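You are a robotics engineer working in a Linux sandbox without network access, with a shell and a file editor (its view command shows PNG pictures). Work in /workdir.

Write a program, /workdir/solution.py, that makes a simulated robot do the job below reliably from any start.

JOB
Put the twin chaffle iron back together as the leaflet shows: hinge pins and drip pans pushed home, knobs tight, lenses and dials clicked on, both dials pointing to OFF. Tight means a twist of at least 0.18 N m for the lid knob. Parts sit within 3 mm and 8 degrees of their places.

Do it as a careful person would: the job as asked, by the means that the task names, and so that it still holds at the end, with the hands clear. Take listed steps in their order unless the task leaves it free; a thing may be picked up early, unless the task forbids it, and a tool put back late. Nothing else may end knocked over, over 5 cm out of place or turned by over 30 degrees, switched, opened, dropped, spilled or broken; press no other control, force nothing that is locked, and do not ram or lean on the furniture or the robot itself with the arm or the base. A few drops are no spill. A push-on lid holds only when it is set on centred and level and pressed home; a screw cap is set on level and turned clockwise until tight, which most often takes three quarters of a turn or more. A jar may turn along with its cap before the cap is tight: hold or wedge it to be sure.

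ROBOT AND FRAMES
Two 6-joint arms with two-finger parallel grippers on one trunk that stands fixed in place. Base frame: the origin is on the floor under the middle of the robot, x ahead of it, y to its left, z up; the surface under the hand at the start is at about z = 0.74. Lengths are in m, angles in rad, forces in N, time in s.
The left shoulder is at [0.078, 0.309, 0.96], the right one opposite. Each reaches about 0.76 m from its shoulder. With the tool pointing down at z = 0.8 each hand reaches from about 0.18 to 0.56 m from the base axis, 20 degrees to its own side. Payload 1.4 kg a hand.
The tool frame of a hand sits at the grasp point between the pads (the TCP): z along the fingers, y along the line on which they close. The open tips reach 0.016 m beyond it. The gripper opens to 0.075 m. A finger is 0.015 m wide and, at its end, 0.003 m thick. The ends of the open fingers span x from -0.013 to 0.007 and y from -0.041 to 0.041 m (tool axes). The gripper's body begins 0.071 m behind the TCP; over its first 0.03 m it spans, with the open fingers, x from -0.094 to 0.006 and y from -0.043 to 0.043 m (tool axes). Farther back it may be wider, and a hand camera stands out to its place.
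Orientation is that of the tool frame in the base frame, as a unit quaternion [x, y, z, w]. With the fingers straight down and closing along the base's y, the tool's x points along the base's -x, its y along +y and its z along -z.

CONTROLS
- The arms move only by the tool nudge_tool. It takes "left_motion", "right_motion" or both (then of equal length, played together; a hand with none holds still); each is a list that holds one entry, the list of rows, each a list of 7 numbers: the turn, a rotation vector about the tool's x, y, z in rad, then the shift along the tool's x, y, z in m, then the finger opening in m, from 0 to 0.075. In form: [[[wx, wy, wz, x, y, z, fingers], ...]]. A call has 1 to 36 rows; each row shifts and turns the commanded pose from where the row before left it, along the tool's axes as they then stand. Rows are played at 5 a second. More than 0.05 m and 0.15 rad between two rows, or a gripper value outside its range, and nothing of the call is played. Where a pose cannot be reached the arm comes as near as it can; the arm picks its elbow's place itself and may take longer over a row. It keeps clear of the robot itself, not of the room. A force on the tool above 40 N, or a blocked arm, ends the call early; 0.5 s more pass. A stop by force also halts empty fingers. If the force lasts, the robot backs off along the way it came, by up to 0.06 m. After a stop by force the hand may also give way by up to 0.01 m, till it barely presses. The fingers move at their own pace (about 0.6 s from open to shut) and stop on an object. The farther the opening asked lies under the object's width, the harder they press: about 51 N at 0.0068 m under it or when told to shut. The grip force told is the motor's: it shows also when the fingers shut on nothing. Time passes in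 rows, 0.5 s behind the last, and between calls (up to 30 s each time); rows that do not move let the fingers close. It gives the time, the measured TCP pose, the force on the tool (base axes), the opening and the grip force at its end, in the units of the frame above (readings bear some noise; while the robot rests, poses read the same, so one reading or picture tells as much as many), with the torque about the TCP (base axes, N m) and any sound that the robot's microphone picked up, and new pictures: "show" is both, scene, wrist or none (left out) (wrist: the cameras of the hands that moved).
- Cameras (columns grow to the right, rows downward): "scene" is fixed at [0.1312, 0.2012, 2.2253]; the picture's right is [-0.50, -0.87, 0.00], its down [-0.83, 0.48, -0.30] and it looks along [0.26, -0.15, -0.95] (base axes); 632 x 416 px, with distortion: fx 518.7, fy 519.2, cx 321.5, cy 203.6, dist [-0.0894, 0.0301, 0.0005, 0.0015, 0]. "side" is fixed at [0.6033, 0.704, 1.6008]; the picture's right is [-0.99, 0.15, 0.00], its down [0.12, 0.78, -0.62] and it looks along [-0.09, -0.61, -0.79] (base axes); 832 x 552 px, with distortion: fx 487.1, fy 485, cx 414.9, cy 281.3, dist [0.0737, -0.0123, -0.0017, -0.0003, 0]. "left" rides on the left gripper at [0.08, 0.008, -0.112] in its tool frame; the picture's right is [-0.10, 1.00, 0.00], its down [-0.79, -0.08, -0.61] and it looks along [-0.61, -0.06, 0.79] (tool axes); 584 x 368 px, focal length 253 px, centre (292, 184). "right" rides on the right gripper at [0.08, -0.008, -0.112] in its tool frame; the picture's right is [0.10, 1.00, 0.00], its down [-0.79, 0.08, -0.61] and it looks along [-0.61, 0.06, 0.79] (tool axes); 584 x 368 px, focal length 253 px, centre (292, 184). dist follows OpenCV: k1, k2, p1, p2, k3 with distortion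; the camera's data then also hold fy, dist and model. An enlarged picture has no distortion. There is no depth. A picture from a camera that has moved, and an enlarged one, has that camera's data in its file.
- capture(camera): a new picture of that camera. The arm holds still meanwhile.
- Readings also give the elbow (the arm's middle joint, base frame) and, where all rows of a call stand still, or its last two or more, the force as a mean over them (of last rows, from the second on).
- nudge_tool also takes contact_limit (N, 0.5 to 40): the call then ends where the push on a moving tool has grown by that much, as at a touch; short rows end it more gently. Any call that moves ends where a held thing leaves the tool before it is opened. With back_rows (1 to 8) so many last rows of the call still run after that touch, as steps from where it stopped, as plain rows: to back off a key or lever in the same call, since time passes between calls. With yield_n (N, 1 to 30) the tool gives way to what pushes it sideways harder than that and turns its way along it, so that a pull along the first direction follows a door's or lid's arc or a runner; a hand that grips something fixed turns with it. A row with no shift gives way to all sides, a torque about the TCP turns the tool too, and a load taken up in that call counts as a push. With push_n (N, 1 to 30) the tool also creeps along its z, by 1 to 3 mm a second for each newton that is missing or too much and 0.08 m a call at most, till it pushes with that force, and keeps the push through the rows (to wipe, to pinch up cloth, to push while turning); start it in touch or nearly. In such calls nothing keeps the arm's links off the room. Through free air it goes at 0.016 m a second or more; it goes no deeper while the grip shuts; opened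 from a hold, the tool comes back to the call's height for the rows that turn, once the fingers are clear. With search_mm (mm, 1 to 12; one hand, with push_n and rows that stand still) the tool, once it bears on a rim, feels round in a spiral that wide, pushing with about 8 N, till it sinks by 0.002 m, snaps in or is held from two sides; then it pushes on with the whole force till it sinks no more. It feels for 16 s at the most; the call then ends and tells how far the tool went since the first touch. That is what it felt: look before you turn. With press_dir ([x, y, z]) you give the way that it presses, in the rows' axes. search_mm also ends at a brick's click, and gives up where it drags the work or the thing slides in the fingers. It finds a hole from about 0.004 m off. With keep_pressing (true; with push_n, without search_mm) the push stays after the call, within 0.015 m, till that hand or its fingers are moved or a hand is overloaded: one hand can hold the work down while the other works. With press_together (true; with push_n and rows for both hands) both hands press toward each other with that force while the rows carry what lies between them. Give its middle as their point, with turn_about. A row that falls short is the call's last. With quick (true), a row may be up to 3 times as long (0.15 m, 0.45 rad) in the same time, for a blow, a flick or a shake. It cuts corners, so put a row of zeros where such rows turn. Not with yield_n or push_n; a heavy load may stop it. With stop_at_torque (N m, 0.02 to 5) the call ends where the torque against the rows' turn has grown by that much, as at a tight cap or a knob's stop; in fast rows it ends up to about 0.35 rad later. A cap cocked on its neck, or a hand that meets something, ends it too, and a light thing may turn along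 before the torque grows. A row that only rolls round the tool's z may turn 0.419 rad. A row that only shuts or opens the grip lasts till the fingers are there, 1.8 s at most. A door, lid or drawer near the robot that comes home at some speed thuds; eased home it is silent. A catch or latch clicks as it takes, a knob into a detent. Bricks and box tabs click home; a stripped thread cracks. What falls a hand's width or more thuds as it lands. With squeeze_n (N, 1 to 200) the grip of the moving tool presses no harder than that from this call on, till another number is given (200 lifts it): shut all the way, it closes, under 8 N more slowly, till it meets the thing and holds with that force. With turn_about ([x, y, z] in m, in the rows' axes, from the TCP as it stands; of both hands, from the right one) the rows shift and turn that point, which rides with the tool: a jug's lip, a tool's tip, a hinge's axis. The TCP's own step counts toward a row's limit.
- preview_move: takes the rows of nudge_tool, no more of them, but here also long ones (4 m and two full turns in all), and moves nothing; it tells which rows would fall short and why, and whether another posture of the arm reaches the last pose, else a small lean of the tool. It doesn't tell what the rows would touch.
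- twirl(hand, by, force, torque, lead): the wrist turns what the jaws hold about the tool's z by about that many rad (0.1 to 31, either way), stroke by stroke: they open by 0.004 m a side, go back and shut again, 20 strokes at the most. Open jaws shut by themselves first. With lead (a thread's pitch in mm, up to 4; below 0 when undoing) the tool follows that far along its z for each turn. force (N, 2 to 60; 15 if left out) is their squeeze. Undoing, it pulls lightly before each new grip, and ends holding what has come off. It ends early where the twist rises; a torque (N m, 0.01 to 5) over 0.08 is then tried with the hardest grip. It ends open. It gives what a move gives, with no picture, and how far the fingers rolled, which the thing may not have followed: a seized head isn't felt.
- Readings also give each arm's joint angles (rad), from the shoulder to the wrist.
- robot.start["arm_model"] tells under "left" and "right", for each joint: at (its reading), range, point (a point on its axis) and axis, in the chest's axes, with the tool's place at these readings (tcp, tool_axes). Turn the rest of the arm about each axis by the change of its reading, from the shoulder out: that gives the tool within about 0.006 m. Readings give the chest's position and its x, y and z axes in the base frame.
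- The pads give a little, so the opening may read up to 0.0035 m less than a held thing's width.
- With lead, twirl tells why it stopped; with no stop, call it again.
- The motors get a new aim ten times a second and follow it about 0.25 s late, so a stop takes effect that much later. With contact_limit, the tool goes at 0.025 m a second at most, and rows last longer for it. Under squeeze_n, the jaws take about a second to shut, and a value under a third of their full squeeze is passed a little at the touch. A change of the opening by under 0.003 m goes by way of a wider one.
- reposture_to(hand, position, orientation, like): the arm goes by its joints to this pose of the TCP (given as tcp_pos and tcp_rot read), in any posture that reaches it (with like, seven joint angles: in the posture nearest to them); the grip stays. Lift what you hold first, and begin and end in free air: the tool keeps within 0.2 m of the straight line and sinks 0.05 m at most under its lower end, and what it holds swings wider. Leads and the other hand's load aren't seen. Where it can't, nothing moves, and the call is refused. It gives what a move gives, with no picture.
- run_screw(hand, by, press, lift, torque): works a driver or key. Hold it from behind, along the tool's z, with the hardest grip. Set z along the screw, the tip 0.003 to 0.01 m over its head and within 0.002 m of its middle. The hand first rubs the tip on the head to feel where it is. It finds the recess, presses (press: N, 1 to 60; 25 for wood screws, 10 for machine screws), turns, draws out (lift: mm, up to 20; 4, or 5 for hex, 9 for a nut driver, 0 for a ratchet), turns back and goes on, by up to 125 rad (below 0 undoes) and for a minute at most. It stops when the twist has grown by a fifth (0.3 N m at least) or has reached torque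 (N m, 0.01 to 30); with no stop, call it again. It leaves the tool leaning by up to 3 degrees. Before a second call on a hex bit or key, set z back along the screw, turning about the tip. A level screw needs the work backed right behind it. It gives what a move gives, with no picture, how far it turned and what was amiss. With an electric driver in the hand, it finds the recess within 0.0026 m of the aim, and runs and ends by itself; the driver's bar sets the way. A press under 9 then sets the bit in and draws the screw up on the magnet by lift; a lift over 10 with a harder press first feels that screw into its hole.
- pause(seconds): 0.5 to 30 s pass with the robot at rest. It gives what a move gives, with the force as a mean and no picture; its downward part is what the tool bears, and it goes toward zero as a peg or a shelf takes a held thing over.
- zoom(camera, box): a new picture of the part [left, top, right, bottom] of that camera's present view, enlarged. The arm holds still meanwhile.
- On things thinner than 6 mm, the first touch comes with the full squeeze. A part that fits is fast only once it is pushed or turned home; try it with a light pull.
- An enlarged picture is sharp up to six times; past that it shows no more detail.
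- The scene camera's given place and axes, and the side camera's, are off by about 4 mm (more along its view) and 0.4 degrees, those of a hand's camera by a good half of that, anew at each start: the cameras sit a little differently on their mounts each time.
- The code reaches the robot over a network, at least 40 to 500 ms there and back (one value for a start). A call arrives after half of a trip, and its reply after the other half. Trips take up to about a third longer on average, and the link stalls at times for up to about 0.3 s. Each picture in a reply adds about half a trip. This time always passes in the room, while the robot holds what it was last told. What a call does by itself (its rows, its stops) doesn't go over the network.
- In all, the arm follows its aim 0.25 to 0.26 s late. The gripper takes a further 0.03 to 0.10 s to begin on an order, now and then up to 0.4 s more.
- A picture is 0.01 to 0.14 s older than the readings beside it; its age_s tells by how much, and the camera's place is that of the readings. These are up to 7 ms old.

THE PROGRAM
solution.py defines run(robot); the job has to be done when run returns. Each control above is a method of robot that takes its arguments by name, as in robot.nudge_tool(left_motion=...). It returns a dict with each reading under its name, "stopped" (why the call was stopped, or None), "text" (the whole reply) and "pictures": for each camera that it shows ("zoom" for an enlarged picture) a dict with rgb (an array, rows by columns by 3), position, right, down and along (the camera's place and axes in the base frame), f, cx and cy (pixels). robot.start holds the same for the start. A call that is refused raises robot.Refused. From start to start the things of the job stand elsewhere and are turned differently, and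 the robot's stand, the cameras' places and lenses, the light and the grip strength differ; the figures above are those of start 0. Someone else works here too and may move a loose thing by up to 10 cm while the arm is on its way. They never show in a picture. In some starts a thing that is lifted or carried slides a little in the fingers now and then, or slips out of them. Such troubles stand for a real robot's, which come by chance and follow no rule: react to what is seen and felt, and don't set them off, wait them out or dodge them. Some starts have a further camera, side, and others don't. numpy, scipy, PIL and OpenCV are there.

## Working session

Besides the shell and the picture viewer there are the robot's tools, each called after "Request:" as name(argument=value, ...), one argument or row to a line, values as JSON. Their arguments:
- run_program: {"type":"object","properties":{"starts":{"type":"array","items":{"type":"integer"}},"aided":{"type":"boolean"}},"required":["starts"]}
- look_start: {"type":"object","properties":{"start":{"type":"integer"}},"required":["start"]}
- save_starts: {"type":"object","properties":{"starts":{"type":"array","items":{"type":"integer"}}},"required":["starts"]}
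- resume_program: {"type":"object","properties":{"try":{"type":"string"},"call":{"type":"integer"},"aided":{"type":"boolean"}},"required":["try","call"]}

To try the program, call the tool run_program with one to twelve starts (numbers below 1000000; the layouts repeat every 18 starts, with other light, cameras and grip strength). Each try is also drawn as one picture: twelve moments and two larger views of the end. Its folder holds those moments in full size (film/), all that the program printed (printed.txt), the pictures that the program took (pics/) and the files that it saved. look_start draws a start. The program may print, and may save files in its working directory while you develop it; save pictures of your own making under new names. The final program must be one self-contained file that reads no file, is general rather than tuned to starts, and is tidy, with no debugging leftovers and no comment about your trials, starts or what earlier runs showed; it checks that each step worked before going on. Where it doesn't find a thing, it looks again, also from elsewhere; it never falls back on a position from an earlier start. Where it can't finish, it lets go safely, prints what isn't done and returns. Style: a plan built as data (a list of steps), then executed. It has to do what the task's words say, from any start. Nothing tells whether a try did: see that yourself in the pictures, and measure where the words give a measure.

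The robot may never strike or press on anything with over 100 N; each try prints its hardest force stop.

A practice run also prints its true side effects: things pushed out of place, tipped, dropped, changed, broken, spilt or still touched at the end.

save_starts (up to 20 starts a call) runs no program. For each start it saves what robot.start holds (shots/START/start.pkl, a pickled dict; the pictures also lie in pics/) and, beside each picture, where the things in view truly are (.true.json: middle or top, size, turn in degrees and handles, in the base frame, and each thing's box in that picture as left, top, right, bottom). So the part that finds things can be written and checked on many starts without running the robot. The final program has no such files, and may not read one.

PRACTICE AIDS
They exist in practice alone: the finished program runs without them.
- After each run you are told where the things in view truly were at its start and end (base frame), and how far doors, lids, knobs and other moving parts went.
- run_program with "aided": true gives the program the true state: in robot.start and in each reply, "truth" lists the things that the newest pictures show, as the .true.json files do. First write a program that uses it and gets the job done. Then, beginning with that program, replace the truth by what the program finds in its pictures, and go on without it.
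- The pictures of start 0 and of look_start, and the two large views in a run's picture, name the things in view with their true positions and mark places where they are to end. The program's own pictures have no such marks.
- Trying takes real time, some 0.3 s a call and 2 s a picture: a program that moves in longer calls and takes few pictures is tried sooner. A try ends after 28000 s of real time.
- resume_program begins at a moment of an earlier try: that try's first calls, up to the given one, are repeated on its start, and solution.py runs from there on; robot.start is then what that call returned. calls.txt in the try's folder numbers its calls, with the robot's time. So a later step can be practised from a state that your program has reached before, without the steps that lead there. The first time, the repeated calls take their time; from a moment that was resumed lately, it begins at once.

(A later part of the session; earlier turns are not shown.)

```bash
cd /workdir; cp /tmp/final_v2.py solution.py; for d in runs/048_start*; do echo == $d; grep -vE "peck|sight #|base #|survey|weight|short|located=False" $d/log.txt | cut -c1-150; done
```

```text
== runs/048_start302
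  trouble [('hinge pin', 100), ('drip pan', 3), ('drip pan', 8)]
MOVE t=92 base ('right', 24.7, [0.578, -0.178], 'DRAG', 15, 'tilt', 40, ([0.54, -0.18], 0))
  drag 42.7 54.0 [-40.1  -0.    0. ]
  SETBACK room the right arm was stopped: stopped in row 4 (right hand): the held thing left the tool; the commanded pose is now the measured one t=15
  trouble [('hinge pin', 4), ('drip pan', 3), ('drip pan', 8)]
MOVE t=170 base None
CYCLE 1 good hinge pin (left) wall=259
MOVE t=170 hinge pin (left) ('left', 3.8, [0.502, 0.048], 'grip', 14, 'tilt', 35, False)
  swivels 0.60/216 0.35/206 0.44/234 0.61/218 0.66/92 0.67/104 0.31/228
 load #5 hinge pin seen=0.61 n=214 shows=None d [ 0.4  0.2  0.3 -0.3 -0.4  0.3] sd [0.4 0.4 0.2]
 load #7 hinge pin seen=0.76 n=216 shows=None d [ 0.1 -0.2  0.1 -0.2 -0.5 -0.5] sd [0.5 0.1 0.2]
 load #9 hinge pin seen=0.82 n=216 shows=None d [-0.1  0.1 -0.2 -0.1  0.8  0.2] sd [0.5 0.1 0.2]
 load #11 hinge pin seen=0.82 n=168 shows=None d [-0.   0.  -0.  -0.1  0.   0.1] sd [0.6 0.2 0.2]
  SURE [ 0.1  0.6 -1.3] t=240 call=110
RESULT good passed
 load #12 hinge pin seen=0.64 n=214 shows=None d [ 0.2  0.1 -0.   0.  -0.2  0.3] sd [0.3 0.5 0.2]
CYCLE 2 bad hinge pin (left) wall=394
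MOVE t=271 hinge pin (left) ('left', 3.6, [0.339, -0.075], 'grip', 14, 'tilt', 35, False)
 load #15 hinge pin seen=0.66 n=210 shows=None d [ 0.7  0.3 -0.   0.7 -0.5 -0.6] sd [0.3 0.5 0.2]
 load #17 hinge pin seen=0.78 n=212 shows=None d [ 0.   0.1 -0.1  0.2  0.1  0.3] sd [0.5 0.1 0.2]
 load #19 hinge pin seen=0.80 n=212 shows=None d [0.  0.  0.  0.1 0.  0.1] sd [0.5 0.1 0.2]
 load #21 hinge pin seen=0.76 n=212 shows=None d [ 0.1  0.   0.1  0.1 -0.3  0. ] sd [0.5 0.1 0.2]
  SURE [-13.9   7.   -3.6] t=317 call=148
RESULT bad the hinge pin (left) has missed its hole
 load #22 hinge pin seen=0.66 n=212 shows=None d [ 0.   0.1 -0.1  0.2  0.2  0.2] sd [0.3 0.5 0.2]
CYCLE 3 good hinge pin (right) wall=522
MOVE t=348 hinge pin (right) ('right', 9.1, [0.359, -0.149], 'grip', 35, 'tilt', 35, False)
  swivels 0.61/278 0.43/248 0.40/272 0.56/273 0.43/106 0.38/86 0.36/254
 load #25 hinge pin seen=0.57 n=278 shows=None d [ 0.8  0.4  0.3 -0.2 -1.  -0.3] sd [0.3 0.5 0.3]
  swivels 0.64/114 0.43/280 0.52/276 0.64/280 0.61/116 0.62/116 0.44/282
 load #27 hinge pin seen=0.61 n=276 shows=None d [ 0.5  0.6 -0.5 -0.3 -0.9 -1.5] sd [0.6 0.3 0.1]
 load #29 hinge pin seen=0.66 n=256 shows=None d [ 0.3  0.8 -0.2 -0.2 -0.3 -1.5] sd [0.6 0.3 0.1]
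 load #31 hinge pin seen=0.67 n=238 shows=None d [ 0.3  0.4 -0.2 -0.  -0.4 -0.8] sd [0.6 0.4 0.1]
 load #33 hinge pin seen=0.66 n=246 shows=None d [ 0.1  0.  -0.   0.   0.1  0. ] sd [0.6 0.4 0.1]
 load #35 hinge pin seen=0.69 n=226 shows=None d [ 0.  -0.1  0.  -0.1  0.2  0.2] sd [0.6 0.4 0.2]
 load #37 hinge pin seen=0.67 n=236 shows=None d [ 0.2  0.1 -0.3 -0.1 -0.6 -0.2] sd [0.6 0.4 0.1]
 load #39 hinge pin seen=0.80 n=76 shows=None d [-0.1 -0.1  0.1 -0.1  0.3  0.5] sd [2.4 1.3 0.6]
  SURE [0.5 1.6 0.7] t=456 call=213
RESULT good passed
 load #40 hinge pin seen=0.66 n=278 shows=None d [-0.1 -0.2  0.9  0.1  1.7  0.4] sd [0.5 0.1 0.3]
CYCLE 4 bad hinge pin (right) wall=741
MOVE t=487 hinge pin (right) ('right', 5.7, [0.518, 0.025], 'grip', 35, 'tilt', 35, False)
  swivels 0.60/276 0.39/256 0.48/274 0.60/274 0.46/108 0.47/108 0.35/230
 load #43 hinge pin seen=0.60 n=276 shows=None d [ 0.2  0.5  0.4 -0.2  0.5  0.5] sd [0.6 0.1 0.3]
 load #45 hinge pin seen=0.66 n=274 shows=None d [ 0.4  0.7 -0.4 -0.1 -0.7 -1.4] sd [0.6 0.3 0.1]
 load #47 hinge pin seen=0.67 n=233 shows=None d [ 0.3  0.8 -0.1  0.2 -0.4 -1.6] sd [0.6 0.3 0.1]
 load #49 hinge pin seen=0.65 n=229 shows=None d [-0.3 -0.7 -0.  -0.2  0.3  1.8] sd [0.7 0.4 0.1]
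  SURE [-11.3  -2.6   6.1] t=534 call=251
RESULT bad passed
 load #50 hinge pin seen=0.67 n=274 shows=None d [ 0.2  0.4  0.3  0.5 -0.  -0.7] sd [0.6 0.1 0.3]
MOVE t=564 hinge pin (right) ('right', 8.9, [0.539, -0.026], 'grip', 35, 'tilt', 35, False)
  swivels 0.62/274 0.40/245 0.47/272 0.62/270 0.54/110 0.52/112 0.39/308
 load #53 hinge pin seen=0.61 n=274 shows=None d [ 0.1 -0.   0.5  0.1  0.6 -0.4] sd [0.6 0.1 0.3]
 load #55 hinge pin seen=0.62 n=270 shows=None d [ 0.5  0.6 -0.5 -0.5 -1.  -1.5] sd [0.6 0.3 0.1]
 load #57 hinge pin seen=0.68 n=227 shows=None d [ 0.3  0.9 -0.1  0.3 -0.5 -1.7] sd [0.6 0.3 0.1]
  push right 4.3 11.2
 seated #59 hinge pin seen=0.38 n=262 shows=None d [  9.5  -5.8  -4.2 -50.4  -3.   -0.7] sd [0.4 0.4 0.3]
  shove 3 [-7.2  0.8 -6.8]
 seated #61 hinge pin seen=0.26 n=168 shows=None d [  4.7  -7.3  -1.1 -57.5  -5.   -0.1] sd [0.7 0.5 0.4]
 seated #63 hinge pin seen=0.38 n=160 shows=None d [ 3.   2.8  0.8 20.9 -3.2 -0.1] sd [1.  0.4 0.7]
  offset hinge pin right [-3.  0. -0.] 0.0 0.0 1.0
 seated #65 hinge pin seen=0.30 n=198 shows=None d [-1.2  0.8  0.4  5.9  1.5  1. ] sd [0.7 0.5 0.4]
 seated #67 hinge pin seen=0.41 n=256 shows=None d [-1.6  1.9  1.3 12.6 -4.3  0.6] sd [0.2 0.7 0.2]
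  offset hinge pin right [-0.9 -0.  -0. ] 0.0 0.0 0.7
FINAL True
  TRUTH [0.549, -0.174] hinge pin(128,121,8|1,0)
END t=727 cpu=46 wall=1052
== runs/048_start306
  trouble [('hinge pin', 100)]
MOVE t=78 base ('right', 40.1, [0.536, -0.021], 'DRAG', 13, 'tilt', 30, ([0.54, -0.16], 0))
MOVE t=78 aside lower plate ('right', 8.7, [0.443, -0.264], 'grip', 31, 'tilt', 15, ([0.36, -0.32], 0))
 load #3 lower plate seen=0.79 n=402 shows=None d [-0.1 -0.2  0.4  0.9 -0.6  0.3] sd [0.1 0.1 0.1]
 load #4 lower plate seen=0.81 n=393 shows=None d [ 0.1 -0.  -0.1 -0.   0.1  0.1] sd [0.1 0.1 0.1]
MOVE t=110 aside drip pan ('right', 10.2, [0.663, -0.326], 'grip', 77, 'tilt', 35, ([0.62, -0.37], 0))
 load #7 drip pan seen=0.71 n=482 shows=None d [ 0.2  0.1  0.2  0.2  0.1 -0. ] sd [0.2 0.  0.1]
 load #8 drip pan seen=0.71 n=464 shows=None d [-0.   0.1  0.   0.1 -0.4 -0.1] sd [0.1 0.2 0.1]
MOVE t=141 aside lid knob ('right', 8.7, [0.569, -0.251], 'grip', 347, 'tilt', 20, ([0.54, -0.35], 0))
 load #11 lid knob seen=0.82 n=274 shows=None d [ 0.   1.1 -0.3  0.1  0.1 -0. ] sd [0.2 0.1 0.2]
 load #12 lid knob seen=0.80 n=278 shows=None d [ 0.2 -0.  -0.  -0.1 -0.2 -0. ] sd [0.2 0.1 0.2]
  drag 43.4 54.0 [   0. -140.    0.]
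  dragged [  -4.5 -130.8    0.3    0.8    0.5    0.8]
  trouble [('hinge pin', 9)]
MOVE t=236 base None
CYCLE 1 good hinge pin (left) wall=366
MOVE t=236 hinge pin (left) ('left', 7.7, [0.377, 0.087], 'grip', 26, 'tilt', 10, False)
 load #17 hinge pin seen=0.63 n=268 shows=None d [-0.2  0.2 -0.6 -0.   0.5 -0. ] sd [0.1 0.2 0.4]
  swivels 0.60/257 0.61/242 0.66/232 0.60/259 0.60/260 0.58/255 0.42/286
 load #19 hinge pin seen=0.61 n=259 shows=None d [-0.2 -0.2  0.1 -0.7 -0.3 -0.7] sd [0.4 0.2 0.2]
 load #21 hinge pin seen=0.62 n=261 shows=None d [ 0.3  0.3 -0.3  0.5  0.2  0.3] sd [0.3 0.2 0.2]
 load #23 hinge pin seen=0.70 n=196 shows=None d [ 1.2  0.2 -0.3  0.8 -0.3  2.5] sd [0.5 0.3 0.3]
  SURE [ 0.6 -1.5 -2.1] t=294 call=167
RESULT good passed
  swivels 0.55/266 0.54/268 0.50/268 0.55/292 0.49/286 0.42/274 0.41/272
 load #24 hinge pin seen=0.55 n=270 shows=None d [-0.3 -0.2  0.3  0.5 -0.4 -0.3] sd [0.1 0.1 0.3]
CYCLE 2 bad hinge pin (left) wall=513
MOVE t=328 hinge pin (left) ('left', 6.6, [0.579, 0.074], 'grip', 13, 'tilt', 30, False)
  swivels 0.40/236 0.34/203 0.33/231 0.47/250 0.43/234 0.57/96 0.29/88
 load #27 hinge pin seen=0.60 n=242 shows=None d [ 1.2 -1.   0.3  0.4  0.5  3.3] sd [0.4 0.3 0.2]
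 load #29 hinge pin seen=0.77 n=240 shows=None d [ 0.2  0.  -0.1  0.2 -0.1  0.5] sd [0.2 0.5 0.2]
 load #31 hinge pin seen=0.78 n=237 shows=None d [-0.  -0.1  0.  -0.1 -0.1 -0.2] sd [0.2 0.5 0.2]
 load #33 hinge pin seen=0.79 n=238 shows=None d [-0.1 -0.  -0.3  0.5  0.1 -0. ] sd [0.2 0.5 0.2]
  SURE [-13.4  -7.4  -1.7] t=375 call=209
RESULT bad the hinge pin (left) has missed its hole
 load #34 hinge pin seen=0.72 n=240 shows=None d [ 0.1  0.  -0.1  0.4 -0.4 -0.1] sd [0.4 0.2 0.2]
CYCLE 3 good hinge pin (right) wall=631
MOVE t=400 hinge pin (right) ('left', 17.0, [0.6, 0.049], 'grip', 13, 'tilt', 30, ([0.52, 0.05], 0))
 load #37 hinge pin seen=0.69 n=220 shows=None d [ 0.1 -0.2 -0.2  0.6 -0.2 -0.4] sd [0.5 0.2 0.2]
 load #38 hinge pin seen=0.71 n=220 shows=None d [ 0.1  0.1  0.   0.2 -0.1  0.1] sd [0.5 0.2 0.2]
MOVE t=430 hinge pin (right) ('right', 6.4, [0.519, 0.049], 'grip', 13, 'tilt', 30, False)
 load #41 hinge pin seen=0.69 n=218 shows=None d [ 0.5 -0.8  0.1  0.1  0.2 -0.5] sd [0.5 0.2 0.3]
 load #43 hinge pin seen=0.74 n=218 shows=None d [-0.   0.  -0.3 -0.5  0.   0.2] sd [0.2 0.5 0.2]
 load #45 hinge pin seen=0.70 n=210 shows=None d [-0.1  0.1  0.1  0.2  0.   0.3] sd [0.2 0.5 0.2]
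 load #47 hinge pin seen=0.77 n=158 shows=None d [-0.1  0.1  0.1  0.2  0.1  0. ] sd [0.2 0.6 0.2]
  SURE [-0.6  0.2 -2.1] t=494 call=271
RESULT good passed
 load #48 hinge pin seen=0.63 n=218 shows=None d [ 0.  -0.  -0.1  0.1 -0.1 -0.2] sd [0.6 0.1 0.3]
CYCLE 4 bad hinge pin (right) wall=794
MOVE t=519 hinge pin (right) ('right', 5.6, [0.639, -0.45], 'grip', 14, 'tilt', 35, False)
  swivels 0.60/214 0.30/198 0.38/229 0.60/212 0.73/92 0.69/92 0.40/224
 load #51 hinge pin seen=0.59 n=206 shows=None d [ 0.2 -0.2  0.3  0.1 -0.2 -0.2] sd [0.6 0.1 0.2]
 load #53 hinge pin seen=0.73 n=208 shows=None d [-0.1  0.  -0.3 -0.6  0.1  0.2] sd [0.2 0.5 0.2]
 load #55 hinge pin seen=0.74 n=206 shows=None d [ 0.1  0.   0.1  0.2 -0.  -0.2] sd [0.2 0.5 0.2]
 load #57 hinge pin seen=0.71 n=204 shows=None d [-0.   0.  -0.1 -0.1  0.1  0. ] sd [0.2 0.5 0.2]
  SURE [-12.5   8.3   3. ] t=556 call=307
RESULT bad the hinge pin (right) has missed its hole
  swivels 0.61/226 0.34/219 0.59/230 0.61/226 0.66/92 0.65/92 0.32/246
 load #58 hinge pin seen=0.56 n=212 shows=None d [ 0.2 -0.2  0.3  0.1 -1.6 -0.7] sd [0.7 0.1 0.2]
MOVE t=582 hinge pin (right) ('right', 8.1, [0.639, -0.45], 'grip', 15, 'tilt', 40, False)
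 load #61 hinge pin seen=0.66 n=196 shows=None d [ 0.3 -0.5  0.7 -1.  -0.3  1.1] sd [0.5 0.2 0.2]
 load #63 hinge pin seen=0.81 n=194 shows=None d [ 0.2 -0.   0.1  0.3 -0.2 -0.4] sd [0.1 0.5 0.2]
 load #65 hinge pin seen=0.84 n=194 shows=None d [ 0.1  0.   0.2  0.3 -0.1 -0.1] sd [0.1 0.5 0.2]
  push right 0.8 9.1
 seated #67 hinge pin seen=0.19 n=270 shows=None d [-4.3  0.7 -4.4 -4.1 43.4  0.3] sd [0.6 0.4 0.6]
  SETBACK fit pin the hinge pin (right) does not show in its place t=634 call=347
  TRUTH-ODD hinge pin [0.662, -0.311, 0.748] yaw -66.0 tilt 60
  push right 0.9 9.1
 seated #69 hinge pin seen=0.22 n=258 shows=None d [-10.9   6.1  -3.8  -2.5  90.    0.1] sd [0.8 0.2 0.6]
  SETBACK fit pin the hinge pin (right) does not show in its place t=665 call=365
  TRUTH-ODD hinge pin [0.662, -0.311, 0.748] yaw -66.0 tilt 60
  push right 1.2 9.1
 seated #71 hinge pin seen=0.36 n=286 shows=None d [-6.3 -5.  -4.7 -1.5 46.1 -0.8] sd [0.3 0.2 0.6]
  shove 3 [-17.6  -2.2   0.8]
 seated #73 hinge pin seen=0.37 n=202 shows=None d [-0.9  2.2 -0.7 -0.1 -4.6  0.6] sd [0.5 0.3 0.8]
  offset hinge pin right [ 2.1 -0.   0. ] 0.0 -0.0 0.5
FINAL True
  TRUTH [0.529, -0.15]
END t=724 cpu=67 wall=1085
== runs/048_start307
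  trouble [('hinge pin', 1)]
MOVE t=79 base None
CYCLE 1 good hinge pin (left) wall=104
MOVE t=79 hinge pin (left) ('left', 7.0, [0.499, 0.354], 'grip', 11, 'tilt', 20, False)
 load #3 hinge pin seen=0.63 n=238 shows=None d [-0.5  0.2  0.   0.1  0.6  0.4] sd [0.1 0.5 0.3]
 load #5 hinge pin seen=0.83 n=232 shows=None d [ 0.2  0.1 -0.3  0.7  0.2  0.4] sd [0.3 0.4 0.2]
 load #7 hinge pin seen=0.78 n=226 shows=None d [ 0.1  0.  -0.2  0.4  0.1  0.2] sd [0.3 0.5 0.2]
 load #9 hinge pin seen=0.75 n=164 shows=None d [-0.4 -0.2  0.2 -0.4  0.2 -0.6] sd [0.3 0.5 0.3]
  SURE [ 0.2  0.8 -4.9] t=140 call=67
RESULT good passed
  swivels 0.62/234 0.29/200 0.61/232 0.62/234 0.61/234 0.39/96 0.39/94
 load #10 hinge pin seen=0.62 n=234 shows=None d [-0.  -0.1 -0.2 -0.   0.2 -0.2] sd [0.5 0.1 0.3]
CYCLE 2 bad hinge pin (left) wall=240
MOVE t=166 hinge pin (left) ('left', 5.6, [0.619, 0.25], 'grip', 14, 'tilt', 35, False)
  swivels 0.60/216 0.30/232 0.34/240 0.60/218 0.59/106 0.62/92 0.25/232
 load #13 hinge pin seen=0.60 n=216 shows=None d [ 0.2  0.2  0.1  0.2 -0.3  0.2] sd [0.6 0.1 0.2]
 load #15 hinge pin seen=0.74 n=214 shows=None d [ 0.1  0.1 -0.1  0.4 -0.   0.4] sd [0.2 0.5 0.2]
 load #17 hinge pin seen=0.69 n=208 shows=None d [-0.2 -0.1 -0.1  0.2  0.3  0.1] sd [0.2 0.6 0.2]
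 load #19 hinge pin seen=0.71 n=214 shows=None d [-0.1  0.  -0.1  0.1 -0.  -0.5] sd [0.2 0.5 0.1]
  SURE [-13.2  -7.3   2.6] t=205 call=104
RESULT bad the hinge pin (left) has missed its hole
  swivels 0.55/234 0.41/229 0.45/250 0.60/212 0.53/80 0.44/80 0.31/250
 load #20 hinge pin seen=0.60 n=212 shows=None d [ 0.1  0.1  0.1 -0.2 -0.4  0.3] sd [0.6 0.3 0.2]
CYCLE 3 good hinge pin (right) wall=342
MOVE t=231 hinge pin (right) ('right', 17.2, [0.564, -0.482], 'grip', 54, 'tilt', 25, ([0.54, -0.45], 0))
  swivels 0.51/316 0.50/242 0.51/260 0.52/268 0.54/304 0.53/284 0.45/292
 load #23 hinge pin seen=0.51 n=314 shows=None d [ 1.4  1.2 -0.3  1.  -0.4  1.7] sd [0.4 0.1 0.3]
  swivels 0.56/312 0.46/302 0.44/288 0.44/276 0.56/312 0.45/266 0.56/312
 load #24 hinge pin seen=0.56 n=314 shows=None d [-0.4 -0.  -0.1 -0.5  0.3  0. ] sd [0.1 0.3 0.2]
MOVE t=279 hinge pin (right) ('right', 6.7, [0.539, -0.449], 'grip', 11, 'tilt', 20, False)
  swivels 0.62/236 0.25/202 0.35/203 0.61/236 0.61/236 0.41/104 0.44/92
 load #27 hinge pin seen=0.61 n=236 shows=None d [ 0.2  0.5 -0.1 -0.1  0.   0.1] sd [0.5 0.2 0.3]
 load #29 hinge pin seen=0.78 n=232 shows=None d [ 0.2 -0.   0.   0.  -0.1 -0.3] sd [0.2 0.5 0.2]
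 load #31 hinge pin seen=0.73 n=236 shows=None d [ 0.1  0.  -0.2 -0.3  0.1 -0.1] sd [0.2 0.5 0.2]
 load #33 hinge pin seen=0.78 n=157 shows=None d [-0.4  0.2  0.2  0.3  0.1  0.8] sd [0.3 0.6 0.3]
  SURE [-0.3 -0.  -1.7] t=322 call=166
RESULT good passed
 load #34 hinge pin seen=0.68 n=234 shows=None d [-0.1 -0.1 -0.2 -0.1  0.4 -0.1] sd [0.4 0.4 0.3]
CYCLE 4 bad hinge pin (right) wall=534
MOVE t=347 hinge pin (right) ('right', 5.7, [0.499, -0.275], 'grip', 11, 'tilt', 20, False)
 load #37 hinge pin seen=0.67 n=236 shows=None d [-0.3  0.5  0.   0.3  0.2 -0.6] sd [0.3 0.3 0.3]
 load #39 hinge pin seen=0.79 n=236 shows=None d [ 0.1 -0.  -0.2 -0.6 -0.1 -0.1] sd [0.2 0.4 0.2]
 load #41 hinge pin seen=0.79 n=233 shows=None d [ 0.3 -0.1 -0.2 -0.3  0.1 -0.5] sd [0.2 0.5 0.2]
 load #43 hinge pin seen=0.74 n=222 shows=None d [ 0.   0.  -0.2 -0.4  0.1  0. ] sd [0.3 0.5 0.2]
  SURE [ 2.6  9.8 36.3] t=383 call=202
RESULT bad passed
 load #44 hinge pin seen=0.69 n=232 shows=None d [ 0.1  0.1  0.2  0.3 -0.5  0.1] sd [0.5 0.1 0.3]
MOVE t=407 hinge pin (right) ('right', 5.7, [0.498, -0.253], 'grip', 15, 'tilt', 40, False)
  swivels 0.47/236 0.23/211 0.43/224 0.45/226 0.66/102 0.61/90 0.39/264
 load #47 hinge pin seen=0.61 n=192 shows=None d [ 0.4  0.4  0.8  0.6 -0.1 -0.2] sd [0.6 0.2 0.2]
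 load #49 hinge pin seen=0.74 n=190 shows=None d [0.  0.1 0.  0.1 0.1 0.1] sd [0.1 0.6 0.2]
 load #51 hinge pin seen=0.76 n=192 shows=None d [-0.1  0.1  0.   0.1  0.1  0.2] sd [0.1 0.6 0.2]
  push right 1.3 37.0
  wide 0.31 0.43 [  0.8 -14.4   0.3   2.   -0.5   3.3]
 seated #53 hinge pin seen=0.43 n=263 shows=None d [ -5.3 -26.6  -3.1  -5.5  66.4   2.9] sd [0.7 0.2 0.3]
  shove 3 [-21.6  -1.6  -0.2]
 seated #55 hinge pin seen=0.29 n=220 shows=None d [ 0.6  4.3  0.3  0.2 -4.3 -1.9] sd [0.9 0.3 0.4]
 seated #57 hinge pin seen=0.32 n=240 shows=None d [  6.8   1.9  -2.1  -0.7 -49.5  -2.7] sd [0.5 0.1 0.3]
  SETBACK fit pin the hinge pin (right) does not show in its place t=481 call=253
  TRUTH-ODD hinge pin [0.776, -0.159, 0.748] yaw 92.0 tilt 120
 seated #59 hinge pin seen=0.30 n=240 shows=None d [  7.  -12.6  -1.2   1.3 -36.9  -1.1] sd [0.5 0.4 0.3]
 seated #61 hinge pin seen=0.35 n=238 shows=None d [-0.3 -0.9 -1.3 -0.7 -2.1 -1.5] sd [0.7 0.3 0.3]
  offset hinge pin right [-0.9  0.  -0. ] 0.0 -0.0 0.7
FINAL True
  TRUTH [0.596, -0.064]
END t=539 cpu=43 wall=812
== runs/048_start309
  trouble [('hinge pin', 2)]
MOVE t=87 base None
CYCLE 1 good hinge pin (left) wall=106
MOVE t=87 hinge pin (left) ('left', 3.3, [0.453, 0.198], 'grip', 13, 'tilt', 30, False)
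RESULT good the hinge pin is not where it was
  stray hinge pin scene 0.85424453 [367.  239.8 740. ]
 fall #2 hinge pin merit=0.74 agreed=1 rel [-207.  217.    7.] tilt 14
    true hinge pin [-206.  215.    8.] tilt 0 yaw 11.0
    true hinge pin [-171. -355.    8.] tilt 0 yaw -174.0
 fall #3 hinge pin merit=0.86 agreed=2 rel [-206.  216.    7.] tilt 3
  TRACED hinge pin rel [-207.  215.    8.] tilt 0 yaw 11 t=162 cpu=36
CYCLE 2 bad hinge pin (left) wall=265
MOVE t=180 hinge pin (left) ('left', 4.2, [0.369, 0.239], 'grip', 13, 'tilt', 30, False)
  swivels 0.59/224 0.27/239 0.39/242 0.59/224 0.50/116 0.55/104 0.44/106
 load #6 hinge pin seen=0.59 n=228 shows=None d [ 0.3 -0.6 -0.1  0.1 -0.4 -0.4] sd [0.5 0.1 0.3]
 load #8 hinge pin seen=0.78 n=228 shows=None d [ 0.   0.1  0.1  0.1 -0.2  0.1] sd [0.5 0.1 0.2]
 load #10 hinge pin seen=0.81 n=228 shows=None d [-0.   0.  -0.   0.1  0.1 -0. ] sd [0.5 0.1 0.2]
 load #12 hinge pin seen=0.75 n=228 shows=None d [ 0.   0.1  0.1 -0.  -0.2  0.2] sd [0.5 0.1 0.2]
  SURE [-14.3   6.9  -7.4] t=235 call=98
RESULT bad the hinge pin (left) has missed its hole
  swivels 0.56/226 0.30/230 0.41/244 0.55/226 0.55/94 0.52/106 0.32/124
 load #13 hinge pin seen=0.57 n=224 shows=None d [-0.1 -0.  -0.1 -0.2  0.2 -0. ] sd [0.3 0.5 0.3]
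CYCLE 3 good hinge pin (right) wall=379
MOVE t=262 hinge pin (right) ('left', 18.7, [0.378, 0.151], 'grip', 7, 'tilt', 0, ([0.46, 0.2], 0))
 load #16 hinge pin seen=0.63 n=256 shows=None d [ 0.1  0.1  0.   0.2 -0.2  0. ] sd [0.2 0.3 0.4]
  swivels 0.58/252 0.43/268 0.46/270 0.58/252 0.58/248 0.58/248 0.62/90
 load #17 hinge pin seen=0.58 n=252 shows=None d [-0.3  0.   0.   0.2  0.4  0.5] sd [0.1 0.4 0.4]
MOVE t=300 hinge pin (right) ('left', 8.4, [0.459, 0.2], 'grip', 36, 'tilt', 40, False)
  swivels 0.46/102 0.34/249 0.32/264 0.57/274 0.41/112 0.44/158 0.48/230
 load #20 hinge pin seen=0.57 n=274 shows=None d [-0.9  0.1  0.2 -0.3  1.4  0.3] sd [0.2 0.6 0.2]
  swivels 0.47/110 0.36/270 0.47/270 0.55/270 0.60/92 0.60/90 0.32/292
 load #22 hinge pin seen=0.52 n=272 shows=None d [ 0.2 -0.  -0.3 -0.  -0.4  0.2] sd [0.6 0.2 0.1]
  swivels 0.63/268 0.41/254 0.44/278 0.61/266 0.62/100 0.59/92 0.30/248
 load #24 hinge pin seen=0.61 n=272 shows=None d [ 0.1 -0.1  0.1 -0.1  0.  -0.2] sd [0.6 0.2 0.1]
 load #26 hinge pin seen=0.64 n=153 shows=None d [ 0.2 -0.5 -0.5 -0.2 -1.   0.9] sd [1.  0.4 0.2]
 load #28 hinge pin seen=0.63 n=104 shows=None d [-0.2  0.4  0.3 -0.1  0.1 -1.3] sd [1.9 0.7 0.4]
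  SURE [ 1.5  0.2 -0.1] t=365 call=164
RESULT good passed
  swivels 0.62/266 0.42/259 0.43/268 0.61/264 0.49/106 0.51/102 0.27/217
 load #29 hinge pin seen=0.59 n=272 shows=None d [ 0.2 -0.4  0.2 -0.3  0.   1.2] sd [0.6 0.1 0.2]
CYCLE 4 bad hinge pin (right) wall=595
MOVE t=394 hinge pin (right) ('left', 7.3, [0.598, 0.175], 'grip', 36, 'tilt', 40, False)
  swivels 0.51/118 0.42/255 0.42/255 0.51/278 0.45/108 0.35/231 0.28/230
 load #32 hinge pin seen=0.51 n=282 shows=None d [ 0.2 -0.6  0.1 -0.4  0.2 -0.4] sd [0.7 0.1 0.2]
 load #34 hinge pin seen=0.62 n=282 shows=None d [ 0.5 -0.4 -0.5  0.  -0.9  1.3] sd [0.6 0.2 0.1]
  swivels 0.52/106 0.40/178 0.46/198 0.58/208 0.53/104 0.59/88 0.31/253
 load #36 hinge pin seen=0.60 n=224 shows=None d [-0.1  0.4  0.1 -0.3 -0.  -0.9] sd [0.8 0.3 0.2]
  swivels 0.56/266 0.43/194 0.44/227 0.50/255 0.55/88 0.58/98 0.33/226
 load #38 hinge pin seen=0.55 n=268 shows=None d [-0.3  0.2  0.7 -0.2  1.6 -1. ] sd [0.6 0.2 0.1]
  SURE [-13.2   0.6   9.7] t=439 call=203
RESULT bad the hinge pin (right) has missed its hole
 load #39 hinge pin seen=0.67 n=282 shows=None d [ 0.5 -0.1 -0.8 -0.1 -2.  -0. ] sd [0.6 0.1 0.2]
MOVE t=466 hinge pin (right) ('left', 11.1, [0.598, 0.176], 'grip', 36, 'tilt', 40, False)
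  swivels 0.45/286 0.41/236 0.44/228 0.53/272 0.48/114 0.34/231 0.28/234
 load #42 hinge pin seen=0.51 n=282 shows=None d [ 0.   0.2 -0.1 -0.   0.2 -0.9] sd [0.6 0.1 0.2]
  swivels 0.61/278 0.41/276 0.48/274 0.62/280 0.54/106 0.67/120 0.33/310
 load #44 hinge pin seen=0.60 n=282 shows=None d [ 0.5 -0.5 -0.3 -0.  -0.6  1.5] sd [0.6 0.2 0.1]
  swivels 0.52/104 0.42/182 0.45/188 0.61/208 0.53/106 0.63/84 0.33/261
 load #46 hinge pin seen=0.59 n=216 shows=None d [ 0.  -0.3 -0.3 -0.  -0.6  0.1] sd [0.8 0.3 0.2]
  push left 5.6 12.0
 seated #48 hinge pin seen=0.34 n=246 shows=None d [ 1.4  5.8 -4.  50.1  5.3 -1. ] sd [0.4 0.4 0.2]
  SETBACK fit pin the hinge pin (right) does not show in its place t=518 call=244
  push left 6.6 12.0
 seated #50 hinge pin seen=0.48 n=284 shows=None d [ 3.1  1.  -4.1 14.8  1.  -6.8] sd [0.2 0.3 0.5]
  shove 3 [2.8 0.9 2.2]
  shove 6 [ 0.2 -0.3  2.5]
  shove 9 [-1.4 -0.6  1. ]
 seated #52 hinge pin seen=0.53 n=270 shows=None d [ 6.1 -1.2 -0.5 -1.5  4.2 -5.2] sd [0.2 0.3 0.5]
  offset hinge pin left [-8.7 -0.  -0. ] 0.0 -0.0 0.3
  wide 0.5 0.64 [ 2.1 -0.9  0.5  1.   3.9  0.7]
 seated #54 hinge pin seen=0.64 n=166 shows=None d [-4.3  0.   0.   1.9  6.3  2. ] sd [1.1 0.5 0.6]
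  offset hinge pin left [-5.4  0.   0. ] 0.0 -0.0 1.1
 seated #56 hinge pin seen=0.33 n=170 shows=None d [ 3.3  2.6 -0.  19.6  3.3 -1.9] sd [1.3 0.8 0.4]
  FAULT hinge pin (right) aside t=592 call=278
  push left 6.3 5.4
 seated #58 hinge pin seen=0.51 n=274 shows=None d [ 3.1 -1.  -0.7 -1.3  4.  -5.1] sd [0.2 0.3 0.5]
  shove 3 [2.3 0.4 2.3]
  shove 6 [ 1.3 -0.1  0.7]
  shove 9 [-1.4 -0.2  0.4]
  shove 12 [-2.7 -0.5 -0.7]
 seated #60 hinge pin seen=0.57 n=278 shows=None d [ 6.3 -1.7 -0.7 -5.4  4.6 -4.6] sd [0.2 0.3 0.5]
  offset hinge pin left [-8.8 -0.   0. ] 0.0 0.0 0.3
 seated #62 hinge pin seen=0.64 n=170 shows=None d [-3.9  0.2 -0.1  3.5  6.2  2.2] sd [1.1 0.4 0.6]
  offset hinge pin left [-5.8  0.  -0. ] 0.0 -0.0 1.1
 seated #64 hinge pin seen=0.32 n=168 shows=None d [ 0.9  0.4 -1.2  5.5  2.4 -3.2] sd [1.3 0.8 0.4]
  FAULT hinge pin (right) aside t=634 call=299
MOVE t=634 hinge pin (right) ('left', 8.5, [0.664, 0.114], 'grip', 120, 'tilt', 48, False)
  swivels 0.66/20 0.58/53 0.70/16 0.75/16 0.71/28 0.32/93 0.50/90
  wide 0.41 0.66 [ 0.4 -2.8 -2.5 -5.1 -2.   2.8]
 load #67 hinge pin seen=0.66 n=20 shows=None d [ 0.4 -1.9 -2.6 -4.6 -2.2  2.6] sd [6.9 1.7 3.9]
  SETBACK fit pin the hinge pin (right) sticks t=664 call=315
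  push left 12.3 26.9
 seated #69 hinge pin seen=0.40 n=230 shows=None d [-0.4  5.8  5.6 18.3  2.5 -5.8] sd [0.1 0.6 0.2]
  shove 3 [ 0.9 -0.7  1.6]
  shove 6 [-0.9 -2.3  0.5]
  shove 9 [-2.1 -3.6  0.3]
  shove 12 [-4.6 -7.4 -3.3]
  wide 0.23 0.31 [  1.7  -8.1  -3.  -66.5  -0.   -2.5]
 seated #71 hinge pin seen=0.31 n=242 shows=None d [ -1.5  -4.7  -1.6 -35.4   1.7  -0.5] sd [0.1 0.5 0.2]
 seated #73 hinge pin seen=0.48 n=178 shows=None d [ 6.3 -0.6 -0.9 -9.8  2.4  2.1] sd [1.1 0.4 0.6]
  offset hinge pin left [-7.3 -0.   0. ] 0.0 0.0 1.1
 seated #75 hinge pin seen=0.45 n=124 shows=None d [-4.3 -0.5 -1.6 -4.9  3.4 -1.5] sd [1.3 0.8 0.4]
  offset hinge pin left [-3.5  0.   0. ] 0.0 0.0 1.3
  SETBACK fit pin the hinge pin (right) does not show in its place t=740 call=352
  TRUTH-ODD hinge pin [0.685, 0.113, 0.808] yaw 176.0 tilt 46
 seated #77 hinge pin seen=0.48 n=184 shows=None d [ 5.3  1.4 -0.6  4.1  2.6  1.7] sd [1.2 0.4 0.6]
  offset hinge pin left [-9.2 -0.  -0. ] 0.0 0.0 1.2
 seated #79 hinge pin seen=0.44 n=124 shows=None d [-6.7 -0.9 -2.1 -7.3  4.6 -1.4] sd [1.2 0.7 0.4]
  offset hinge pin left [-3.1  0.   0. ] 0.0 -0.0 1.2
  SETBACK fit pin the hinge pin (right) does not show in its place t=788 call=373
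  TRUTH-ODD hinge pin [0.685, 0.113, 0.808] yaw 176.0 tilt 46
 seated #81 hinge pin seen=0.49 n=180 shows=None d [ 5.7  1.8 -0.9  5.4  2.1  1.3] sd [1.3 0.4 0.6]
  offset hinge pin left [-9.1  0.   0. ] 0.0 -0.0 1.3
 seated #83 hinge pin seen=0.40 n=128 shows=None d [-7.   0.1 -1.1 -0.5  3.8 -2.2] sd [1.1 0.8 0.3]
  offset hinge pin left [-2.6 -0.   0. ] 0.0 -0.0 1.1
  SETBACK fit pin the hinge pin (right) does not show in its place t=835 call=394
FINAL False
  TRUTH [0.579, 0.024] hinge pin(105,90,68|176,46)
END t=855 cpu=84 wall=1189
```

```bash
cd /workdir/runs; for d in 04[0-5]_start*; do [ -f $d/log.txt ] || continue; s=$(grep "seated.*hinge pin" $d/log.txt | sed 's/.*seen=\([0-9.]*\) n=\([0-9]*\).*/\1\/\2/' | tr '\n' ' '); [ -n "$s" ] && echo "$d: $s"; done; echo; for d in 04[0-5]_start*; do [ -f $d/log.txt ] || continue; s=$(grep "seated.*drip pan" $d/log.txt | sed 's/.*seen=\([0-9.]*\) n=\([0-9]*\).*/\1\/\2/' | tr '\n' ' '); [ -n "$s" ] && echo "$d: $s"; done; echo; for d in 04[0-5]_start*; do [ -f $d/log.txt ] || continue; awk '/MOVE/{p=($0 ~ /hinge pin/)} p&&/peck/{l=$0} p&&/weight/&&l{print l; l=""}' $d/log.txt | sed 's/.*found//' | tr '\n' ' '; done; echo; awk '/CYCLE 3/{p=1} /CYCLE 4/{p=0} p' 048_start309/log.txt | grep peck;  awk '/CYCLE 3/{p=1} /CYCLE 4/{p=0} p' 048_start302/log.txt | grep -E "peck|base #"
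```

```text
040_start36: 0.71/238 0.76/206 0.59/246 0.61/204 0.61/228 0.81/160 0.64/212 
040_start37: 0.74/228 0.73/90 0.65/234 0.70/164 0.66/218 0.75/234 
040_start38: 0.72/256 0.71/212 0.59/240 0.51/206 0.69/224 0.71/184 
040_start39: 0.67/230 0.75/210 0.59/212 0.67/144 0.67/118 0.72/140 0.79/122 0.75/220 0.73/232 
040_start40: 0.79/190 0.81/136 0.83/242 0.86/204 0.72/164 0.76/210 0.76/136 
040_start41: 0.62/250 0.78/214 0.73/206 0.67/228 0.76/184 0.75/210 0.75/198 0.72/160 0.75/224 0.68/228 0.63/158 0.71/262 0.77/208 0.74/246 0.73/210 
040_start42: 0.69/248 0.68/202 0.69/244 0.77/214 0.75/180 0.68/184 0.63/206 0.73/210 
040_start43: 0.68/246 0.72/210 0.64/228 0.57/204 0.67/228 0.71/192 
040_start44: 0.72/168 0.68/128 0.58/240 0.64/136 0.68/222 0.74/264 
041_start45: 0.64/240 0.60/226 0.57/224 0.60/226 0.59/206 0.68/252 0.68/204 0.71/238 0.73/216 
041_start46: 0.75/222 0.80/208 0.76/190 0.73/162 0.87/202 0.67/224 0.70/146 0.74/212 
041_start47: 0.65/228 0.68/204 0.68/250 0.74/212 0.67/236 0.70/192 0.59/210 0.67/208 
041_start48: 0.67/252 0.72/208 0.66/232 0.67/164 0.72/210 0.74/216 0.74/230 0.67/208 0.75/186 
041_start49: 0.63/244 0.68/208 0.65/242 0.66/204 0.69/182 0.73/184 0.67/214 
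041_start50: 0.64/230 0.65/204 0.63/184 0.62/100 0.64/232 0.78/176 0.65/114 
041_start51: 0.63/248 0.68/210 0.63/226 0.51/206 0.48/304 0.74/194 0.76/152 
041_start52: 0.67/250 0.75/194 0.72/226 0.67/204 0.66/224 0.81/206 
041_start53: 0.75/242 0.72/184 0.67/248 0.67/212 0.55/246 0.83/186 0.77/220 
041_start58: 0.67/166 0.43/206 0.74/105 0.75/62 0.83/240 0.84/204 0.66/156 0.58/152 0.76/126 0.90/210 
041_start59: 0.55/232 0.74/146 0.65/250 0.64/208 0.77/204 0.78/162 0.72/218 
041_start61: 0.74/226 0.78/150 0.60/236 0.76/100 0.73/216 0.59/216 0.82/168 0.80/162 0.75/218 
045_start101: 0.70/234 0.72/198 0.72/252 0.81/206 0.68/210 0.51/332 0.68/210 0.77/210 
045_start103: 0.66/248 0.66/204 0.64/242 0.61/210 0.68/222 0.77/170 0.76/172 0.70/214 
045_start105: 0.60/246 0.65/204 0.30/166 0.42/138 0.35/152 0.27/156 0.70/54 0.22/138 0.63/102 0.56/104 0.34/126 0.40/78 0.14/94 0.32/90 0.32/74 0.30/141 0.29/98 0.55/108 0.38/194 0.20/148 0.26/130 0.28/92 0.53/50 0.67/132 0.53/134 0.25/74 0.41/156 0.25/100 0.43/26 0.00/0 
045_start107: 0.70/250 0.70/140 0.63/244 0.69/204 0.76/174 0.83/160 0.74/138 0.79/218 
045_start108: 0.64/246 0.69/214 0.59/220 0.67/230 0.62/230 0.66/220 0.69/206 0.56/152 0.60/252 0.61/210 0.86/196 0.90/168 0.69/126 0.65/212 
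045_start206: 0.81/160 0.83/128 0.69/246 0.77/206 0.50/328 0.78/200 

040_start36: 0.63/314 0.59/260 0.63/350 0.67/314 0.73/154 0.79/166 0.66/252 
040_start37: 0.69/320 0.68/312 0.56/318 0.58/296 0.80/150 0.80/152 
040_start38: 0.55/344 0.57/278 0.57/322 0.60/312 0.84/284 0.82/284 
040_start39: 0.64/354 0.63/244 0.64/348 0.58/240 0.73/272 0.76/284 
040_start40: 0.61/342 0.58/238 0.59/352 0.60/252 0.74/184 0.72/152 0.72/19 0.59/231 
040_start41: 0.57/324 0.59/312 0.64/356 0.61/302 0.82/148 0.74/136 
040_start42: 0.61/348 0.62/266 0.63/324 0.62/246 0.68/252 0.45/332 0.64/248 0.70/250 
040_start43: 0.62/314 0.60/282 0.64/314 0.56/290 0.78/282 0.69/276 
040_start44: 0.58/318 0.54/260 0.58/234 0.78/118 0.80/208 0.81/184 0.72/128 0.69/124 
041_start45: 0.62/314 0.62/312 0.55/344 0.60/310 0.89/180 0.82/148 0.67/250 0.65/252 
041_start46: 0.64/314 0.67/314 0.65/312 0.61/286 0.64/254 0.62/238 
041_start47: 0.63/342 0.60/246 0.65/348 0.69/314 0.77/284 0.62/264 
041_start48: 0.67/320 0.67/314 0.67/332 0.68/314 0.79/280 0.66/262 0.70/248 0.70/250 
041_start49: 0.62/338 0.63/314 0.66/316 0.64/290 0.75/294 0.76/310 
041_start50: 0.61/314 0.63/254 0.62/342 0.60/242 0.77/194 0.78/226 0.94/39 0.72/188 
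041_start51: 0.63/334 0.65/304 0.66/320 0.67/316 0.80/272 0.78/272 
041_start52: 0.69/314 0.68/314 0.62/350 0.68/314 0.72/192 0.74/208 
041_start53: 0.68/362 0.70/314 0.66/324 0.66/248 0.66/256 0.58/282 0.73/254 
041_start58: 0.63/350 0.64/240 0.64/318 0.64/258 0.61/270 0.61/260 0.82/14 0.73/226 
041_start59: 0.57/320 0.50/294 0.63/360 0.68/314 0.68/244 0.70/260 0.68/252 
041_start61: 0.60/312 0.60/282 0.69/314 0.69/314 0.66/254 0.70/254 0.73/252 
045_start101: 0.67/354 0.67/314 0.67/350 0.70/314 0.66/228 0.73/202 
045_start103: 0.62/356 0.63/246 0.66/314 0.63/288 0.61/188 0.69/260 
045_start107: 0.70/360 0.71/292 0.70/324 0.72/316 0.68/252 0.66/246 0.74/252 
045_start108: 0.64/314 0.64/264 0.66/352 0.58/288 0.68/252 0.65/252 0.66/250 0.71/252 
045_start206: 0.73/318 0.69/242 0.75/236 0.88/120 0.87/174 0.79/144 0.80/126 0.74/124 

 [ 0.6 -0.2 -0.7]  [-0.   0.6  2.7]  [0.6 0.1 0.7]  [-0.   0.4 -0.2]  [ 0.3 -1.   2.5]  [-1.6 -0.1  0.9]  [ 0.4  0.1 -0.7]  [ 1.3 -1.4  0.8]  [0.6 0.1 1.6]  [-1.2 -1.5 -0.5]  [ 0.4 -1.1  3.2]  [-0.4 -3.1 25.3]  [ 0.5 -0.5 -0.4]  [-0.  -0.5  0.9]  [-0.1 -0.4  0.2]  [0.2 0.6 1.3]  [ 0.3 -0.4  0.1]  [ 0.1 -0.1 -1.5]  [-0.4  0.5 -0.5]  [ 0.  -0.9 -0.9]  [0.7 1.  1.5]  [-0.4 -1.5 -5.9]  [ 0.5 -0.  -0.1]  [-0.4  0.2 -7. ]  [-1.9 -2.2 25.5]  [0.5 0.9 0.6]  [ 1.3 -0.8  2.3]  [-0.2  0.4  0. ]  [-0.1  1.6  1. ]  [0.1 0.3 0.2]  [ 0.5 -0.9  2.4]  [1.1 0.1 3. ]  [0.1 1.7 2.1]  [ 0.1 -0.2  1. ]  [ 0.4  0.1 -0.1]  [ 0.6 -0.7  0.2]  [ 0.3 -0.3 -1.6]  [0.7 0.7 1.2]  [ 0.6 -0.4  1.7]  [ 0.7 -3.2 25. ]  [ 0.1 -0.3  0.6]  [ 0.6 -1.2  2.4]  [0.9 1.4 3.1]  [ 1.1  0.4 -0.5]  [ 0.5 -0.  -0.7]  [-2.  -0.3 25.7]  [-1.   0.1 -1.4]  [-2.6 -2.1 18.7]  [0.3 0.2 2.6]  [0.7 2.1 2.5]  [-0.7 -0.6  0.1]  [ 1.2 -0.4  0.1]  [-8.7  3.7  0.5]  [1.4 0.3 2.8]  [ 0.8  0.2 -0.3]  [ 0.7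 -0.4  0.2]  [-0.6  0.7 -0.7]  [-0.6  0.8  2.5]  [-0.4  0.1 -1.5]  [ 0.4 -0.   2.3] 
  peck [ 0.   0.  32.6] 0.0 found [ 7.8 -0.6 28.2]
  peck [ 0.   0.  32.6] 0.0 found [-1.2  1.2 32.6]
  peck [ 0.   0.  32.6] 0.0 found [-1.7 -0.6 32.4]
  peck [ 0.   0.  24.4] 0.0 found [ 4.2  1.5 25.6]
  peck [-1.5 -0.5 13.6] 0.0 found [ 1.2  4.5 24.6]
  peck [ 0.6  2.3 23.6] 3 found [-0.4  2.3 24.8]
  peck [-1.9 -2.  28.6] 0.0 found [-0.4 -0.8 28.7]
  peck [-1.9 -2.  23.1] 0.0 found [ 4.2 -0.3 27.9]
  peck [ 2.1 -0.1 26.9] 3 found [ 2.8 -1.8 20.5]
  peck [-2.  -1.9  8.5] 0.0 found [ 2.5 -0.8  8.1]
  peck [-2.  -1.6 -1. ] 0.0 found [ 2.1 -0.3 -0.8]
 base #26 base seen=0.77 n=279 shows=None d [ 0.8  0.2 -0.6 -0.3 -0.1 -0.2] sd [0.2 0.3 0.3]
 base #28 base seen=0.67 n=228 shows=None d [-0.3 -0.6  0.7 -0.1  0.1  0.3] sd [0.2 0.2 0.2]
  peck [ 0.   0.  38.6] 0.0 found [ 4.3 -0.4 36.1]
  peck [ 0.   0.  38.6] 0.0 found [-1.6  0.4 39.3]
  peck [ 0.   0.  38.6] 0.0 found [ 0.9 -0.4 39. ]
  peck [ 0.  0. 31.] 0.0 found [ 1.7  0.3 34.9]
  peck [ 0.9  0.2 33.9] 3 found [ 0.8  1.8 34. ]
  peck [-0.6 -0.1 38.9] 0.0 found [-1.5 -0.6 40.1]
 base #30 base seen=0.67 n=284 shows=None d [-0.3  0.2  0.5 -0.2  0.3  0.1] sd [0.2 0.2 0.2]
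  peck [-0.6 -0.1 32.5] 0.0 found [ 2.8 -0.2 35.7]
  peck [-1.6 -0.1 23.7] 0.0 found [-1.  -1.5 35. ]
  peck [-0.5 -0.8 34. ] 3 found [-4.3  1.2 34.6]
  peck [-1.3 -0.3 39. ] 0.0 found [-1.9 -0.9 39.7]
 base #32 base seen=0.71 n=310 shows=None d [ 0.5  0.3  0.4 -0.1  0.3  0.4] sd [0.2 0.2 0.2]
  peck [-1.3 -0.3 31.8] 0.0 found [ 1.4 -1.3 35.5]
  peck [ 0.7 -1.1 34.5] 3 found [-0.5 -1.2 35.1]
  peck [-1.1  1.7 39.5] 0.0 found [-2.5  0.3 39.1]
 base #34 base seen=0.66 n=299 shows=None d [ 0.2  0.2  0.4 -0.2  0.2 -0.3] sd [0.2 0.2 0.2]
  peck [-1.1  1.7 30.6] 0.0 found [ 1.1 -0.1 35.1]
  peck [ 0.9  0.5 34.1] 3 found [ 0.2  0.7 34.5]
  peck [-3.   0.7 39.1] 0.0 found [-4.  -0.6 39.9]
 base #36 base seen=0.67 n=285 shows=None d [ 0.  -1.7  0.2 -0.2  0.2 -0.2] sd [0.2 0.2 0.2]
  peck [-3.   0.7 31.8] 0.0 found [ 1.1  1.2 31.5]
  peck [-3.1  0.1 19.5] 0.0 found [ 1.4  1.3 17.9]
  peck [-3.1 -0.5  5.9] 0.0 found [0.3 1.2 4.5]
  peck [-3.1 -1.1 -1. ] 0.0 found [0.3 2.9 0.8]
 base #38 base seen=0.66 n=451 shows=None d [-0.8  1.5  0.6 -0.2  0.  -0.5] sd [0.2 0.1 0.2]
```

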